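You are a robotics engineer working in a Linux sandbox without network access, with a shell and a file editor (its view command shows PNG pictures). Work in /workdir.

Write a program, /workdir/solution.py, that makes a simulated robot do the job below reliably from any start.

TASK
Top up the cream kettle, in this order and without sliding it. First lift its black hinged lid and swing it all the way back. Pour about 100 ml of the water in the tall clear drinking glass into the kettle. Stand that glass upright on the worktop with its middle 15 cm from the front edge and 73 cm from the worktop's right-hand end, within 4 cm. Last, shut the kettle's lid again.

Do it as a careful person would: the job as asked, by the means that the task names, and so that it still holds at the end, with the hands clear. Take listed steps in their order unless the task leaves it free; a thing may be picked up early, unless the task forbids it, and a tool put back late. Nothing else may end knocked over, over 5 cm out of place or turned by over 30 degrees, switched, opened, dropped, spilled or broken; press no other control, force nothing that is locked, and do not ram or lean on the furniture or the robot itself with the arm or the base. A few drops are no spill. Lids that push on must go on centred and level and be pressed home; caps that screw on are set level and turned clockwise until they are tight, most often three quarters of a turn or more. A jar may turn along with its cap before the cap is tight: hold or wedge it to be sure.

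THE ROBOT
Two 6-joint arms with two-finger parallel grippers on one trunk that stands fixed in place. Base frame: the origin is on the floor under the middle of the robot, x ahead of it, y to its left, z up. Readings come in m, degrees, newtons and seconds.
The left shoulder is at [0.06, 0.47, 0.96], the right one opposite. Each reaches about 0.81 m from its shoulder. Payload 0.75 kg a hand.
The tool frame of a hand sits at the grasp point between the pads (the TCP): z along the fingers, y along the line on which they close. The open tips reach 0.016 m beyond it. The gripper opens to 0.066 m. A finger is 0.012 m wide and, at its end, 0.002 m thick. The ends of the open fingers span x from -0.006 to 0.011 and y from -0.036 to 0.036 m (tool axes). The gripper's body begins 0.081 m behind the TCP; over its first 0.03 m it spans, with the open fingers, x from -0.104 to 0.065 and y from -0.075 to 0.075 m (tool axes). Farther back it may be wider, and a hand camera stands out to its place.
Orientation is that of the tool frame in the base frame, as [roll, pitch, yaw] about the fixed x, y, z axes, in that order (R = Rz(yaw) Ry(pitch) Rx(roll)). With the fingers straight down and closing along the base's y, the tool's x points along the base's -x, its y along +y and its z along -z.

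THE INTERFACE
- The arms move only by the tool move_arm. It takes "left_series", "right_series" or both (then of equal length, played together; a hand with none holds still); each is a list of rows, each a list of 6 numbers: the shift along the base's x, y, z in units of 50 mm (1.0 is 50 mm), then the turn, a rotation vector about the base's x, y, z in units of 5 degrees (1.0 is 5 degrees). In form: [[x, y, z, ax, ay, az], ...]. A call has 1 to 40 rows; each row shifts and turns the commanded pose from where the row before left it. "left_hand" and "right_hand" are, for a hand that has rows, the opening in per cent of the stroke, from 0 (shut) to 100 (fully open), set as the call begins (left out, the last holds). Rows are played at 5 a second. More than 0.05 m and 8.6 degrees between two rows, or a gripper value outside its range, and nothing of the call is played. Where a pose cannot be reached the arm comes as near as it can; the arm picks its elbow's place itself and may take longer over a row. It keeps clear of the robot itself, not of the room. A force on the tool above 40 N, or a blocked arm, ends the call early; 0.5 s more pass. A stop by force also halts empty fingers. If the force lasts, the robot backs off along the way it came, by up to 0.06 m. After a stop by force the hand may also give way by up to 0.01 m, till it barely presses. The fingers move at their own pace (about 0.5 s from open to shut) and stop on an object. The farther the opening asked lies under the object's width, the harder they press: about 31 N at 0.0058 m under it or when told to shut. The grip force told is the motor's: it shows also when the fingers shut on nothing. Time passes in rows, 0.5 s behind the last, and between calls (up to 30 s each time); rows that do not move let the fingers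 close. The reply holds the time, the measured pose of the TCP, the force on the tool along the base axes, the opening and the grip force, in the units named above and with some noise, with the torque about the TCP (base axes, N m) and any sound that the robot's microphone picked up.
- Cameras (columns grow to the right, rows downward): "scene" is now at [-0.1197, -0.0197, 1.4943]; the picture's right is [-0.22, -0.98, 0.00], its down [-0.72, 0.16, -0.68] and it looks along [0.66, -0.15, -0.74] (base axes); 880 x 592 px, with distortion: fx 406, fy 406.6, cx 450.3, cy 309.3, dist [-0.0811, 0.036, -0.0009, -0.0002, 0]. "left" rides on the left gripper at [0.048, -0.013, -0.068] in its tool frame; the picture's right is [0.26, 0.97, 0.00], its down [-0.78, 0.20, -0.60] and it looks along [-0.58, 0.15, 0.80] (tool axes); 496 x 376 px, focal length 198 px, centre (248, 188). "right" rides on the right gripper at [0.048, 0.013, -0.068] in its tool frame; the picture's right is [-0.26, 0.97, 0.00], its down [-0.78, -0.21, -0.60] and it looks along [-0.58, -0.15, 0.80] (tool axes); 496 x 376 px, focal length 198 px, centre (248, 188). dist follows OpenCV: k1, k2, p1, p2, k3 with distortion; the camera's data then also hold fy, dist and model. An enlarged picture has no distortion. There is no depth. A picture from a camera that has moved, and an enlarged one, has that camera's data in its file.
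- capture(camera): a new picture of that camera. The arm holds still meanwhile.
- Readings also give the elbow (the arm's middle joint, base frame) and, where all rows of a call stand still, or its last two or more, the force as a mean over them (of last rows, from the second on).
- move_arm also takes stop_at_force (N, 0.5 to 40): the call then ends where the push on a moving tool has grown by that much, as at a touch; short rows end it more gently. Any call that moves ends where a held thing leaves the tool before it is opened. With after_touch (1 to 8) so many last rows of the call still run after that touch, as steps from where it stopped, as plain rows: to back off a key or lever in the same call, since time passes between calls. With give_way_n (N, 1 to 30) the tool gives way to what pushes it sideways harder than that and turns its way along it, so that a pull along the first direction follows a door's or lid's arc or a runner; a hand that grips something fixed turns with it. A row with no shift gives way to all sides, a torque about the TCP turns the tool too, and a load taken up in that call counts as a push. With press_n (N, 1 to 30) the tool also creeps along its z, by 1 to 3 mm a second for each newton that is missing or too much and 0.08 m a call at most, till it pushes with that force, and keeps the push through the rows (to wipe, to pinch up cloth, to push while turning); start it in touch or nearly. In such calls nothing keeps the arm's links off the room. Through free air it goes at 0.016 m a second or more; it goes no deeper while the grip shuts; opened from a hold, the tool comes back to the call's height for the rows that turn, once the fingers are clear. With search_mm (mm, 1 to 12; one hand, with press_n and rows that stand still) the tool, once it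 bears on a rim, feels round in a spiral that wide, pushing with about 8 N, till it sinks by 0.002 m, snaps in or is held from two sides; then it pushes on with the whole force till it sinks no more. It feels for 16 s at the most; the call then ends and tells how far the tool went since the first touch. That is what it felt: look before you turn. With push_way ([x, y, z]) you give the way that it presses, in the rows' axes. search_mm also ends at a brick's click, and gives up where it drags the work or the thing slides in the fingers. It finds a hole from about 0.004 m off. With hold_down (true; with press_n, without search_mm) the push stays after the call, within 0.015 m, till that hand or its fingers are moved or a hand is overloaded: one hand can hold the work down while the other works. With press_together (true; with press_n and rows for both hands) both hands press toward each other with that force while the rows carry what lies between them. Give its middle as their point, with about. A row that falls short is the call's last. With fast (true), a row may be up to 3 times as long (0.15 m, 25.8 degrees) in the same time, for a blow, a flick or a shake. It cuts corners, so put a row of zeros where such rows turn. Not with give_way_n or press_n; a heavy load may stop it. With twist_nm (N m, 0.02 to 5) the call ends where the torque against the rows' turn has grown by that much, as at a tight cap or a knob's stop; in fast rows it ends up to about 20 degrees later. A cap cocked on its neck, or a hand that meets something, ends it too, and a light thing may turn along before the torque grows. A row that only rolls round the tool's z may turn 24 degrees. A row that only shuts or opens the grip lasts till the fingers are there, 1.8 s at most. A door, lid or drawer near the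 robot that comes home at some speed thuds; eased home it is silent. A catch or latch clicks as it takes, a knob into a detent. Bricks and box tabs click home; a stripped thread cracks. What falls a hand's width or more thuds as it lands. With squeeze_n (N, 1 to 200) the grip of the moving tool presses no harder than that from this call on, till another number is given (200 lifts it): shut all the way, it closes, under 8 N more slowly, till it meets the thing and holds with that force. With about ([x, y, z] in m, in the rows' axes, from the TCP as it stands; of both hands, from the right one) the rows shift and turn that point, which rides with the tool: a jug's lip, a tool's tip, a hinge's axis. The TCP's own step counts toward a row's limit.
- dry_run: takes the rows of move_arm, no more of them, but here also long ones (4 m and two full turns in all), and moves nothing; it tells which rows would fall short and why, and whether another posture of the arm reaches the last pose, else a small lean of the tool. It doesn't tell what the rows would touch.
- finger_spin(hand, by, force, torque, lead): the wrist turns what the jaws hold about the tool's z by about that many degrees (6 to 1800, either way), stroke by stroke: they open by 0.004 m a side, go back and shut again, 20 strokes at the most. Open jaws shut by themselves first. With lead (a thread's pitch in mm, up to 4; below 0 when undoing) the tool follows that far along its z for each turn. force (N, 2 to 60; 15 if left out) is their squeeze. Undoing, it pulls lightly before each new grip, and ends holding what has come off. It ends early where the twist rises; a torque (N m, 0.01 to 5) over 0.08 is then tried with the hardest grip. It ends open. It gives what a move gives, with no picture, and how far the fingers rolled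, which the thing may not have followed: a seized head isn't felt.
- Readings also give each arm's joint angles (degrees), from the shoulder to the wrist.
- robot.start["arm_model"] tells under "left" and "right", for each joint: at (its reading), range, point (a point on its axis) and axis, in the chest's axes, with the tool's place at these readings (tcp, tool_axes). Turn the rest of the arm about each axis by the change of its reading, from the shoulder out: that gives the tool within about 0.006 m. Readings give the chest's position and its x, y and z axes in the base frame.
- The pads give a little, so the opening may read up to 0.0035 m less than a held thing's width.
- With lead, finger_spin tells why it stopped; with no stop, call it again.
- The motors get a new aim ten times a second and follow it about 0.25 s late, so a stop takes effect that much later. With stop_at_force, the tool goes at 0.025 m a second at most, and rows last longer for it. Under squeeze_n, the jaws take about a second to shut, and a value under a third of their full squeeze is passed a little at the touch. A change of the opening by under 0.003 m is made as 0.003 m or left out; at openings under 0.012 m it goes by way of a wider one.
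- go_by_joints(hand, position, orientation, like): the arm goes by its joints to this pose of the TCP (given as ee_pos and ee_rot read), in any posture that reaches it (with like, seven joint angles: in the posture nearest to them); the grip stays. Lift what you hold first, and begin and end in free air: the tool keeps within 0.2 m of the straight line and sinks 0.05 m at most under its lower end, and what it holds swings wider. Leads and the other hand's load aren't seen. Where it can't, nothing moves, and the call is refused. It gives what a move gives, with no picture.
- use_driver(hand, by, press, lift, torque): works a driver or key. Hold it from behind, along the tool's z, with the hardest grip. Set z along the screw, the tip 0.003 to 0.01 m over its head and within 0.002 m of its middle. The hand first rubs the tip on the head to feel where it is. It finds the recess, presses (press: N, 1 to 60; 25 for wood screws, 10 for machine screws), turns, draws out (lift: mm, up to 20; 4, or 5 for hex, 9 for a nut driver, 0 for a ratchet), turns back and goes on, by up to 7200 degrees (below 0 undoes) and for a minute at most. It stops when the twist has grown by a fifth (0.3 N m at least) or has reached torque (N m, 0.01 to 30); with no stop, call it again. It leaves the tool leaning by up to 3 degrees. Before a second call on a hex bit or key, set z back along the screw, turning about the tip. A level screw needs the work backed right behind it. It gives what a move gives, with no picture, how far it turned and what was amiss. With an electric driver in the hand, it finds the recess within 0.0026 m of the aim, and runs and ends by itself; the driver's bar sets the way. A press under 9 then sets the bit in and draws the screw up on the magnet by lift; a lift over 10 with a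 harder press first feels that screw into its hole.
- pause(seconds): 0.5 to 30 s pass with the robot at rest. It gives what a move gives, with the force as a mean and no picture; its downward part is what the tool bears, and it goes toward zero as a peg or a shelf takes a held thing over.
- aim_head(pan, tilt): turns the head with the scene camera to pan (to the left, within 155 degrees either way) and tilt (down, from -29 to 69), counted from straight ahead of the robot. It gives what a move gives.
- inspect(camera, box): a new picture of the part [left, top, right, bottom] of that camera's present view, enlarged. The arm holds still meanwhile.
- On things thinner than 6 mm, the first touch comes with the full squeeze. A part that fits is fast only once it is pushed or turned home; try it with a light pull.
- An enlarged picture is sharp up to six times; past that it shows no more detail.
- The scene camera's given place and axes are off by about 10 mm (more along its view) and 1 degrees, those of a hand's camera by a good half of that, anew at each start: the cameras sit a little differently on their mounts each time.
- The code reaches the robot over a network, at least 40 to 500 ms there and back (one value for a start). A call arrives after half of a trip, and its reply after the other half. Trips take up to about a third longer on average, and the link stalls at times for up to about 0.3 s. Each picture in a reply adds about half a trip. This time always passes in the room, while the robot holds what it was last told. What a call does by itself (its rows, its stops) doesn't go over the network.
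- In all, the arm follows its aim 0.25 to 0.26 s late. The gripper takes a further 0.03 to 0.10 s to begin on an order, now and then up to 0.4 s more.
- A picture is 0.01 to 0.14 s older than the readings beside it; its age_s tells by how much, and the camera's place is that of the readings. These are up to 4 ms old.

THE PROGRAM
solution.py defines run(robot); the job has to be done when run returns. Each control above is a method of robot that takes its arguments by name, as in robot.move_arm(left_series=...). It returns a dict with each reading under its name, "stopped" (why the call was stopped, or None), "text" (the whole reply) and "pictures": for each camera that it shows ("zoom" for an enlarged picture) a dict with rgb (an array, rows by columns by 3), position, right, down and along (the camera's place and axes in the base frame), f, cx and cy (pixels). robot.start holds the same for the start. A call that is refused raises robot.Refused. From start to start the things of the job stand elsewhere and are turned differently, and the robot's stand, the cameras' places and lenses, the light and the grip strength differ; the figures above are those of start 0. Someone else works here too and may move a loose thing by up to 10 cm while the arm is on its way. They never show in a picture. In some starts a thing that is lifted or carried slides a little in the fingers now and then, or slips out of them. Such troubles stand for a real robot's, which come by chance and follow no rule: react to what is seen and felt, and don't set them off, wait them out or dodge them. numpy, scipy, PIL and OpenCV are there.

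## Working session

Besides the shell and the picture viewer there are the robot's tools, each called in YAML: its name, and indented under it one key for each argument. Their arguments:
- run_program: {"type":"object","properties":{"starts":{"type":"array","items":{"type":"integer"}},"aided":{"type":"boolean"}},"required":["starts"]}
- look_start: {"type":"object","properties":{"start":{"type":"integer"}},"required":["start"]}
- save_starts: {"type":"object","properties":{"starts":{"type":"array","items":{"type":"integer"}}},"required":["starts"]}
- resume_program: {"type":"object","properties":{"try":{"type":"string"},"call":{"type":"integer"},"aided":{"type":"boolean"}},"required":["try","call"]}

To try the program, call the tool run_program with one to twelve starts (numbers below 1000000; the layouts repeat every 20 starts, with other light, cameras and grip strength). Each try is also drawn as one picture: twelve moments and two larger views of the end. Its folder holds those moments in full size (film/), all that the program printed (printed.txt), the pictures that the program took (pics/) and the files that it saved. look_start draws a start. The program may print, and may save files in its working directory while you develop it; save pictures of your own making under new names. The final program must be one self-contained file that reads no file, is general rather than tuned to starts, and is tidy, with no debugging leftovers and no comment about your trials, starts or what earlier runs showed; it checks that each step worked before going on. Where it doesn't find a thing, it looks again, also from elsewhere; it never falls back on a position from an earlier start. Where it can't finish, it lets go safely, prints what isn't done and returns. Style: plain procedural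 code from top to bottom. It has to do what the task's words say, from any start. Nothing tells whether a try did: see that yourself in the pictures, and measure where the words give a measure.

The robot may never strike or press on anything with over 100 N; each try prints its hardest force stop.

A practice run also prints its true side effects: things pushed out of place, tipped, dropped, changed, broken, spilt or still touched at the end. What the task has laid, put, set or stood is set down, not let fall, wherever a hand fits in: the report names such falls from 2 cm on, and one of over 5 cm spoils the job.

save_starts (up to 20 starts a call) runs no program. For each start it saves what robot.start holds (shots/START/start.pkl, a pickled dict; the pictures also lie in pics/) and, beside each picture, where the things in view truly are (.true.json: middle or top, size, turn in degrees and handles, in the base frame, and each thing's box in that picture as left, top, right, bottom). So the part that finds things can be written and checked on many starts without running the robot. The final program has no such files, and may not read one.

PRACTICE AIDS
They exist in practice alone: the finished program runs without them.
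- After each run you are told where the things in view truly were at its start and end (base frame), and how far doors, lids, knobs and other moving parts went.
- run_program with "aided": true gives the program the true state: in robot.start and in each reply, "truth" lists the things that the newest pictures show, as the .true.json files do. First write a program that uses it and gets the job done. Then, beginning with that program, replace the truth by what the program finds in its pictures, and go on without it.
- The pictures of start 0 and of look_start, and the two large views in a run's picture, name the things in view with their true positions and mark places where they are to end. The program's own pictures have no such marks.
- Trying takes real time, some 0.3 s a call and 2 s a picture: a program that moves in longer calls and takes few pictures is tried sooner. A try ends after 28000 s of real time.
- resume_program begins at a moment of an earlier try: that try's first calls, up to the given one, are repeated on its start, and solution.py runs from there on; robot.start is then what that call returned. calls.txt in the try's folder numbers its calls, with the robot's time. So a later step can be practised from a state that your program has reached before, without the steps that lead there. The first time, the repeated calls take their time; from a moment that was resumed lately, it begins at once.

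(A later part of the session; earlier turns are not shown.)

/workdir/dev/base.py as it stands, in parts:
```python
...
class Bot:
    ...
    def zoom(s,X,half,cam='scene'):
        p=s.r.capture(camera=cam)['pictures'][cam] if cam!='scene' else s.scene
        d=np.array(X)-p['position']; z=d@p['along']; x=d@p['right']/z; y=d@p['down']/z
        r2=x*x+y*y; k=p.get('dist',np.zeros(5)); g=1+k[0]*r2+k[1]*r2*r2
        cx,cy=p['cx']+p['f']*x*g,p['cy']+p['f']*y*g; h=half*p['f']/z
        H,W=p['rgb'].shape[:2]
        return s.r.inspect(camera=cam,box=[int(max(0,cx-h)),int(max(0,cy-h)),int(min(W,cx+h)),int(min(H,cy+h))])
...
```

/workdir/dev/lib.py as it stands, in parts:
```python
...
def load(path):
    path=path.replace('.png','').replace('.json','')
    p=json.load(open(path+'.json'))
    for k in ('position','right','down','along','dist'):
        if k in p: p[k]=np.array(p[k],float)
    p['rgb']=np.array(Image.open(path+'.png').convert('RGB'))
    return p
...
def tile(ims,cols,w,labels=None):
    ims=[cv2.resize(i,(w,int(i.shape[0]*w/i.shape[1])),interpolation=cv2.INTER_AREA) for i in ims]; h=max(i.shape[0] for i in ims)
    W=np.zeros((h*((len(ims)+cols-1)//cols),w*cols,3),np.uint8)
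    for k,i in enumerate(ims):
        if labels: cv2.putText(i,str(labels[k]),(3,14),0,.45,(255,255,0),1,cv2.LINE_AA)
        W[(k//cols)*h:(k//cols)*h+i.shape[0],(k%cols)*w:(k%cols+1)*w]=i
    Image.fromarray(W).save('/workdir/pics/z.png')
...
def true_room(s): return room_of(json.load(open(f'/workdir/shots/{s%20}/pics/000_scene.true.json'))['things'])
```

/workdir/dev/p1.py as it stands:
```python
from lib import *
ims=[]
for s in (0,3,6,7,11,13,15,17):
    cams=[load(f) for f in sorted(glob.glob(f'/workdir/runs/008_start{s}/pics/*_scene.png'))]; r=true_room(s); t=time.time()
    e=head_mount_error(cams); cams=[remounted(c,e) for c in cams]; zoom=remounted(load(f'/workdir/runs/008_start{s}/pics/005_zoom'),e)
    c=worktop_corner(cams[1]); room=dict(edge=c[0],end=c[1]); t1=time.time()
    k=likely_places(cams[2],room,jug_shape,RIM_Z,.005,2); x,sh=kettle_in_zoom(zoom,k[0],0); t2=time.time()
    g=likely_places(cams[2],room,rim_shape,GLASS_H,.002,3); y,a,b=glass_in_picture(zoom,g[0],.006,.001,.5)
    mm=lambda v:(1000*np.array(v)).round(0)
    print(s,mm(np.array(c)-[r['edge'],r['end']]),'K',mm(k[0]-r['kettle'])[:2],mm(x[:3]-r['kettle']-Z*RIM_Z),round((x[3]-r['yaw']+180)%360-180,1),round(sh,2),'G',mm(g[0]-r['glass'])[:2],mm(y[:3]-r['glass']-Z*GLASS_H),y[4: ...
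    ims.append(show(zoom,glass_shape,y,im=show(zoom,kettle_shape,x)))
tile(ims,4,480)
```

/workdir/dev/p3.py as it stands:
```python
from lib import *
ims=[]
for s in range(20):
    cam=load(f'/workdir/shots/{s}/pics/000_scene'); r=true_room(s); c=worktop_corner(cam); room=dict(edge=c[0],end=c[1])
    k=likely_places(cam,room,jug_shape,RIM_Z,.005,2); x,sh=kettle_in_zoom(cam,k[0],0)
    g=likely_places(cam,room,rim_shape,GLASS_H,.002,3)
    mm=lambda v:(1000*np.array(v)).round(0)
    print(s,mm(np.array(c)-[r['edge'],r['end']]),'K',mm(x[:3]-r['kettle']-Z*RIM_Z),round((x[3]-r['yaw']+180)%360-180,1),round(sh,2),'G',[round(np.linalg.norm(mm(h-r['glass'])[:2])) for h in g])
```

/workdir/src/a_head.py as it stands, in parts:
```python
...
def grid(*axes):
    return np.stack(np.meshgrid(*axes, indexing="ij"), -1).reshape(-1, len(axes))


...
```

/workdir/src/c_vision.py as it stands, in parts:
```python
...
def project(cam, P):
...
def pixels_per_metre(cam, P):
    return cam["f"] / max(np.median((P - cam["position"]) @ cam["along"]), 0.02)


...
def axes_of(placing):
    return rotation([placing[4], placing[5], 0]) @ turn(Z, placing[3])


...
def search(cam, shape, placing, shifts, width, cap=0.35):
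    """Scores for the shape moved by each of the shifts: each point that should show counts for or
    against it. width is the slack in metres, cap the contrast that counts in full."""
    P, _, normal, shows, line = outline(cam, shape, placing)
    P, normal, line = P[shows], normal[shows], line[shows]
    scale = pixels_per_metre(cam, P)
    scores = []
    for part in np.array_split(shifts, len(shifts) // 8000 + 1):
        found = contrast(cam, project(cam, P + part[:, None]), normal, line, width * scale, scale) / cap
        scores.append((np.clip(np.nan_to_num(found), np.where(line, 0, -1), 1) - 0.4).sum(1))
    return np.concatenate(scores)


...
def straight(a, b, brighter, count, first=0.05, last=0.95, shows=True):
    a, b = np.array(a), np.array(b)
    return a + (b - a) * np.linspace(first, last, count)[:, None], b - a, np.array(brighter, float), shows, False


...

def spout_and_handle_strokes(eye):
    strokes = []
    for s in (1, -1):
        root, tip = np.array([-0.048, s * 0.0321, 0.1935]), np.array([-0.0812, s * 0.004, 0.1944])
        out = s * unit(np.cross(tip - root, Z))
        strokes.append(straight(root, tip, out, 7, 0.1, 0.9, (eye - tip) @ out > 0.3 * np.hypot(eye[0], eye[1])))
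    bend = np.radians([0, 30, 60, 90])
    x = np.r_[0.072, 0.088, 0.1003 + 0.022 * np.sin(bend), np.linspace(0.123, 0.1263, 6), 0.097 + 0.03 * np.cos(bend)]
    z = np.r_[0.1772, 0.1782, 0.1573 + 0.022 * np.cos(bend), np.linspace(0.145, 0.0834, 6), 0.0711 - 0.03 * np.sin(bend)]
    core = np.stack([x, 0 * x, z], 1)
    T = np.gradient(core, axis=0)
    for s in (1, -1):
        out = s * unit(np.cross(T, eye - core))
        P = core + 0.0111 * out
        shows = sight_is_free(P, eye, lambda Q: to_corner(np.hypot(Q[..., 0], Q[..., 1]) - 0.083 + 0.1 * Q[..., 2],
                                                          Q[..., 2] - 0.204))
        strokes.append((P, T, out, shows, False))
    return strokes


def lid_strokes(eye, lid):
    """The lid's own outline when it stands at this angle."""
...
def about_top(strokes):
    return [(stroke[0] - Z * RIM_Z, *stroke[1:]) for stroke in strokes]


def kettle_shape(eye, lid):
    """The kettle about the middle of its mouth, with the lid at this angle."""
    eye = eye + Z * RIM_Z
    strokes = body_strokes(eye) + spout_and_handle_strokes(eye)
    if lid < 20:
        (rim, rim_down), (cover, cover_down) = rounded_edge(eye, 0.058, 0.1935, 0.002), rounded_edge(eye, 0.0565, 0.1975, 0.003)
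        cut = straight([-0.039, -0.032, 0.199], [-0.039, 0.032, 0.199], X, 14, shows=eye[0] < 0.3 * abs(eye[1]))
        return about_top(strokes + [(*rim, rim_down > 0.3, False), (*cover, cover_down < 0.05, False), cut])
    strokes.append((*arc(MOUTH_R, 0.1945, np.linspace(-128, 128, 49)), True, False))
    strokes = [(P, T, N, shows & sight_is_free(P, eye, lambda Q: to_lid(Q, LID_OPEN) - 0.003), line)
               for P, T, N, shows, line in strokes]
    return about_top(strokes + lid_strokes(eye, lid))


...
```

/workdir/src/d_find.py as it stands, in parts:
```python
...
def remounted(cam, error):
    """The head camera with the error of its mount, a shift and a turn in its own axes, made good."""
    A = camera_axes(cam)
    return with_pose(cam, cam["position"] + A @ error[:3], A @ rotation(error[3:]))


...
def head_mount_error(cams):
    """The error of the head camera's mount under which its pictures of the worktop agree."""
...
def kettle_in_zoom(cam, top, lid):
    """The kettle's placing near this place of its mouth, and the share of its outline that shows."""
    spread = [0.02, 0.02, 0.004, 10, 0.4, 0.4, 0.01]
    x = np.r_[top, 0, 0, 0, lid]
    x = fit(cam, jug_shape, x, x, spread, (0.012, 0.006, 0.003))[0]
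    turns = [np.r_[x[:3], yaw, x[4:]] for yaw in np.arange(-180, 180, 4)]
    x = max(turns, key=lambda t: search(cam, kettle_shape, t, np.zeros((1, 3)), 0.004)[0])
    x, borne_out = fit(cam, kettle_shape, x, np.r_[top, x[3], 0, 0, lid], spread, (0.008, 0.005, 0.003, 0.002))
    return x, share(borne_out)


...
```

View /workdir/pics/z.png

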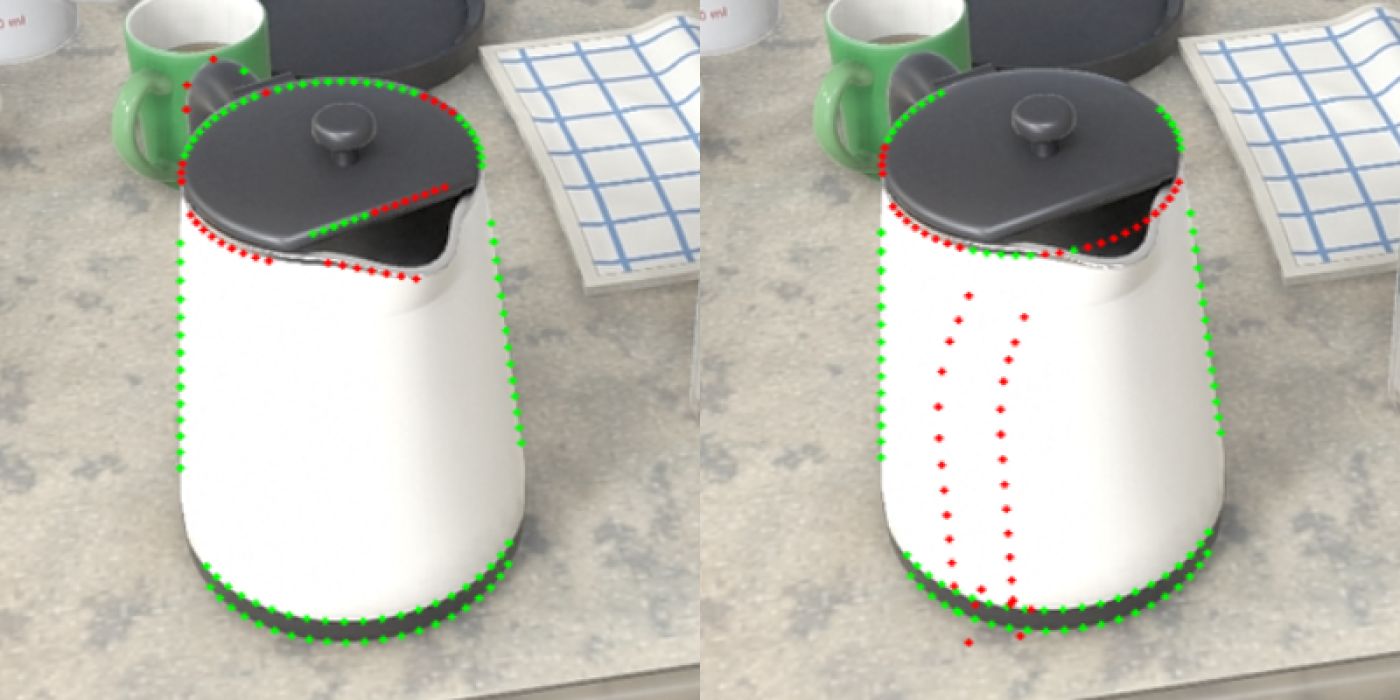

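```bash
cd /workdir/dev && cat > p5.py <<'E'
from lib import *
ims=[]
for s in (6,0,11,7,15,17):
    cams=[load(f) for f in sorted(glob.glob(f'/workdir/runs/008_start{s}/pics/*_scene.png'))]; r=true_room(s)
    e=head_mount_error(cams); zoom=remounted(load(f'/workdir/runs/008_start{s}/pics/005_zoom'),e)
    t=np.r_[r['kettle']+Z*RIM_Z,r['yaw'],0,0,0]; spread=[0.02, 0.02, 0.004, 1, 0.4, 0.4, 0.01]
    t,ok=fit(zoom,kettle_shape,t,t,spread,(.008,.005,.003,.002))
    xs=np.arange(-.09,.09,.0003); P=t[:3]+grid(xs,xs,[-.001]).reshape(len(xs),len(xs),3)@axes_of(t).T
    im=cv2.remap(np.uint8(255*(zoom['rgb']/255)**.6),project(zoom,P).astype(np.float32),None,cv2.INTER_CUBIC)
    for v in np.arange(-.08,.081,.01):
        for w in np.arange(-.08,.081,.01): cv2.circle(im,(int((w+.09)/.0003),int((v+.09)/.0003)),1 if abs(v*w)>1e-9 else 2,(255,0,0),-1)
    ims.append(im)
tile(ims,3,600)
E
python3 p5.py
```

```text
(no output)
```

View /workdir/pics/z.png

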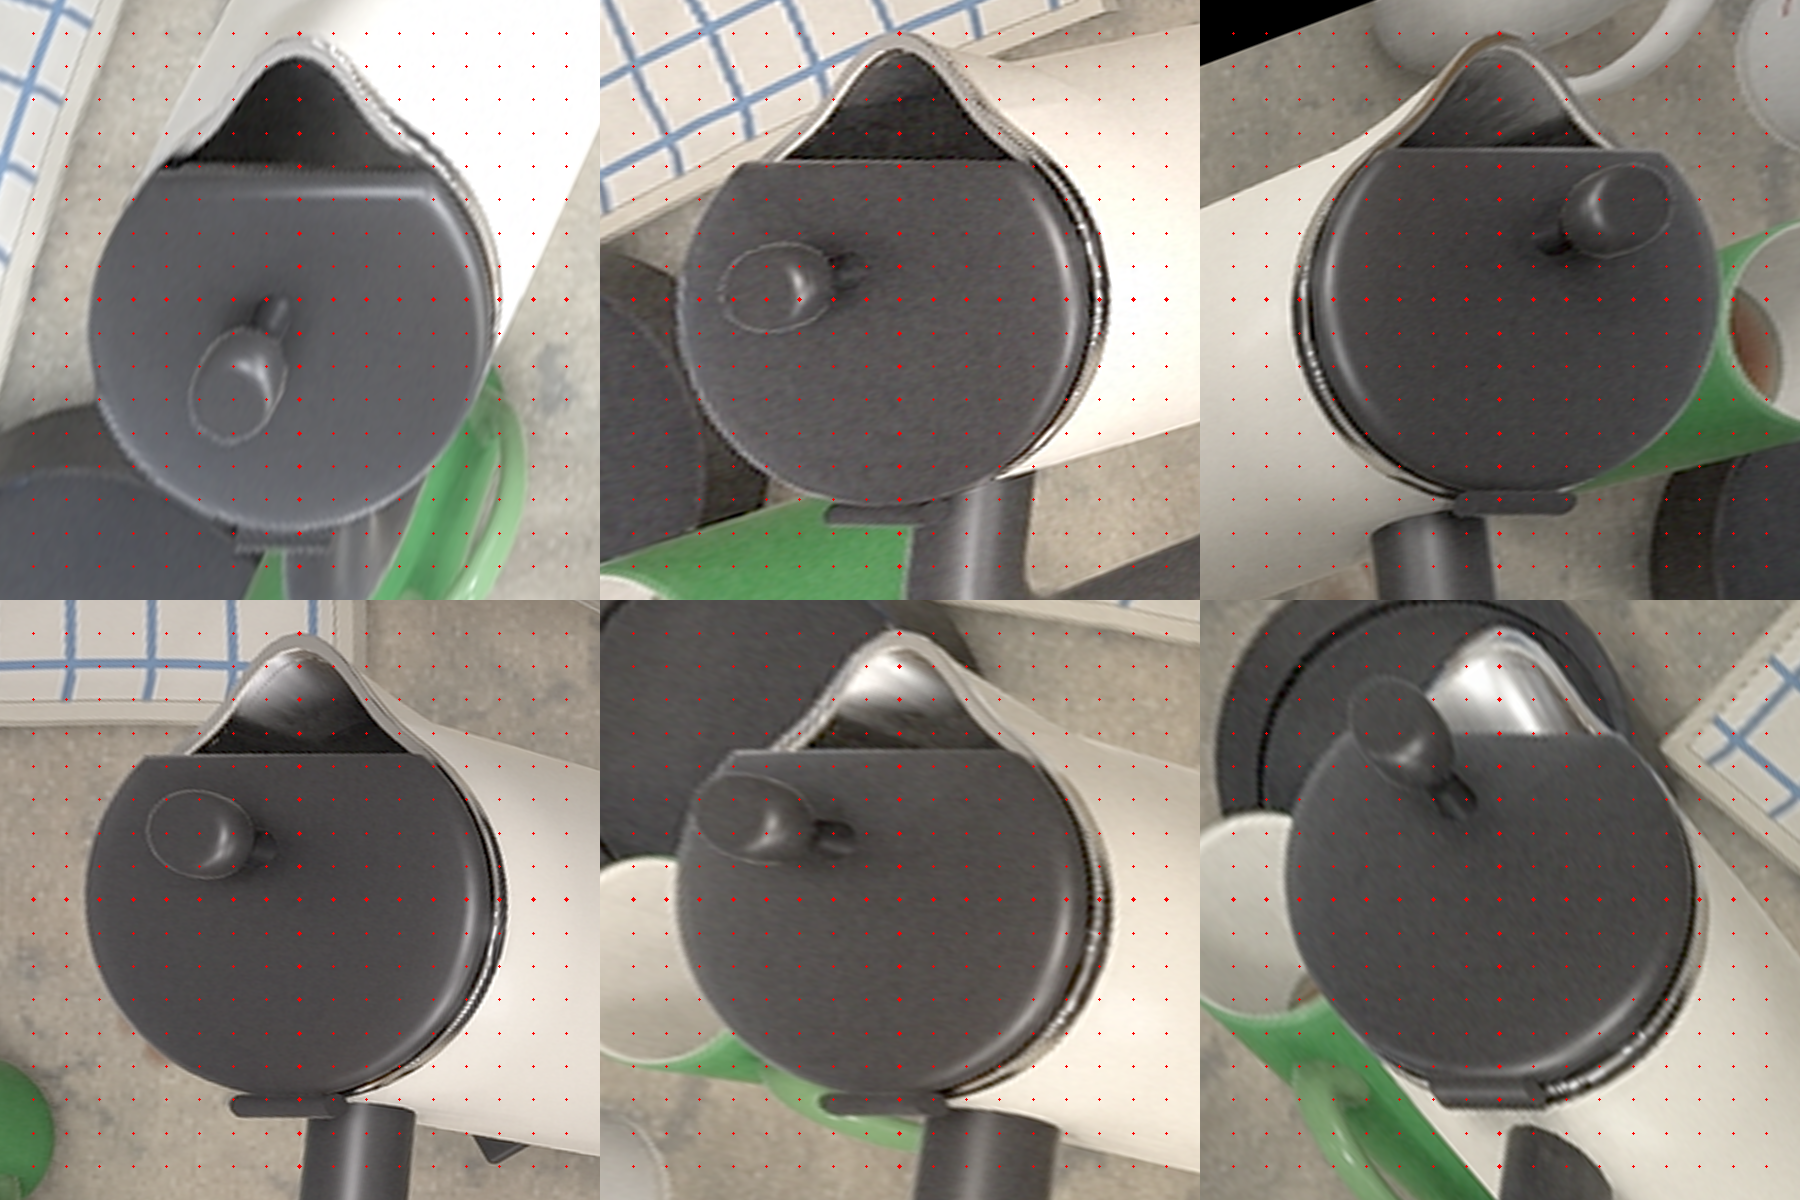

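```bash
cd /workdir && python3 - <<'E'
s=open('/workdir/src/c_vision.py').read()
a=s.index('def spout_and_handle_strokes'); b=s.index('    bend = np.radians([0, 30, 60, 90])')
s=s[:a]+'''def spout_and_handle_strokes(eye, lid):
    """The handle, and the dark inside of the spout where that is turned to the eye."""
    facing = eye[0] < 0.1 * abs(eye[1])
    strokes = [straight([-0.045, s * 0.0285, 0.1955], [-0.07, s * 0.008, 0.1955], [-1, s, 0], 10, shows=facing)
               for s in (1, -1)]
    strokes.append(straight([-0.0405, -0.028, 0.1975], [-0.0405, 0.028, 0.1975], X, 12, shows=facing and lid < 20))
'''+s[b:]
s=s.replace('spout_and_handle_strokes(eye)\n','spout_and_handle_strokes(eye, lid)\n')
s=s.replace('''        cut = straight([-0.039, -0.032, 0.199], [-0.039, 0.032, 0.199], X, 14, shows=eye[0] < 0.3 * abs(eye[1]))
''','').replace('cover_down < 0.05, False), cut])','cover_down < 0.05, False)])')
s+='''

def fittings_shape(eye, lid):
    """What tells how the kettle is turned."""
    eye = eye + Z * RIM_Z
    return about_top(spout_and_handle_strokes(eye, lid) + (lid_strokes(eye, lid) if lid >= 20 else []))
'''
s=s.replace('''    P, normal, line = P[shows], normal[shows], line[shows]
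    scale = pixels_per_metre(cam, P)
''','''    scale = pixels_per_metre(cam, P)
    if not shows.any():
        return np.zeros(len(shifts))
    P, normal, line = P[shows], normal[shows], line[shows]
''')
open('/workdir/src/c_vision.py','w').write(s)
s=open('/workdir/src/d_find.py').read()
s=s.replace("search(cam, kettle_shape, t, np.zeros((1, 3)), 0.004)[0]","search(cam, fittings_shape, t, np.zeros((1, 3)), 0.004)[0]")
open('/workdir/src/d_find.py','w').write(s)
E
cd dev && python3 p1.py && python3 p3.py | cut -c1-60
```

```text
0 [1. 0.] K [-11.   3.] [ 1. -0. -2.] 0.2 0.74 G [-3.  2.] [-3.  1.  0.] [-0.0072 -0.081   0.0745] 1.0 0.85 [0.1 0.2 0.4]
3 [1. 0.] K [-1.  1.] [ 3. -1. -2.] 0.1 0.68 G [0. 0.] [ 1. -1. -1.] [-0.0931  0.043   0.0799] 0.96 0.92 [0.1 0.2 0.3]
6 [-1.  2.] K [-0.  3.] [ 3.  0. -4.] -0.5 0.74 G [-2.  2.] [-1.  1. -1.] [ 0.0772 -0.0115  0.0813] 0.88 0.79 [0.1 0.2 0.3]
7 [1. 2.] K [-4.  2.] [1. 1. 0.] -2.2 0.73 G [0. 1.] [ 0.  0. -2.] [ 0.0533 -0.0391  0.0789] 0.98 0.92 [0.1 0.2 0.4]
11 [ 1. -2.] K [1. 3.] [ 0. -2. -2.] -0.2 0.84 G [-3.  0.] [-2. -1. -0.] [-0.1118  0.0256  0.0721] 0.94 0.85 [0.1 0.2 0.4]
13 [1. 0.] K [ 6. -1.] [ 2. -0. -2.] 0.1 0.64 G [-2.  1.] [-2. -0.  1.] [-0.032  -0.144   0.0603] 0.96 0.83 [0.1 0.2 0.3]
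15 [ 1. -2.] K [ 1. -4.] [ 2. -3. -2.] 0.5 0.81 G [-4. -2.] [-2. -3. -1.] [0.0455 0.0815 0.0714] 1.0 0.98 [0.1 0.2 0.4]
17 [1. 2.] K [-3.  2.] [ 2.  2. -2.] 0.3 0.69 G [-2.  2.] [-2.  1. -1.] [-0.1035 -0.0152  0.0807] 0.94 0.9 [0.1 0.2 0.4]
0 [-3. 12.] K [-4. 14.  3.] 1.0 0.78 G [12, 554, 69]
1 [  1. -16.] K [  2. -14.  -2.] -1.2 0.88 G [14, 630, 341]
2 [-23.  16.] K [-29.  -2.  -1.] 39.4 0.37 G [32, 289, 695]
3 [ 15. -30.] K [13. -6.  3.] -1.1 0.61 G [33, 655, 346]
4 [9. 4.] K [10.  5. -2.] -1.7 0.79 G [9, 187, 520]
5 [ 9. -8.] K [10. -8. -0.] -0.3 0.81 G [10, 591, 670]
6 [  1. -10.] K [2. 1. 2.] 0.2 0.91 G [6, 248, 567]
7 [-7. -4.] K [-8. 10.  5.] -0.6 0.52 G [2, 587, 646]
8 [  7. -24.] K [ 7. -6.  4.] 6.1 0.48 G [23, 250, 607]
9 [-1.  0.] K [ -1. -12.  -2.] 1.4 0.52 G [11, 572, 182]
10 [ -1. -26.] K [ -1. -10.   1.] -0.0 0.75 G [17, 618, 698]
11 [-1.  2.] K [-3. -0. -3.] -1.1 0.65 G [6, 586, 653]
12 [ 13. -34.] K [  9. -10.  10.] -1.4 0.65 G [32, 643, 234]
13 [-7.  6.] K [-11.  -0.  -3.] 0.6 0.56 G [16, 219, 238]
14 [  3. -16.] K [  4. -11.  -1.] -4.9 0.61 G [8, 630, 55]
15 [13.  6.] K [14.  8.  3.] 0.6 0.81 G [13, 333, 586]
16 [ 3. 20.] K [ 5.  9. -3.] 0.3 0.65 G [12, 237, 538]
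17 [ 7. -6.] K [6. 8. 3.] 0.9 0.71 G [13, 538, 212]
18 [ 9. 14.] K [10.  2. -2.] -2.3 0.48 G [8, 274, 558]
19 [ 23. -16.] K [20. -7.  1.] 0.4 0.77 G [26, 597, 173]
```

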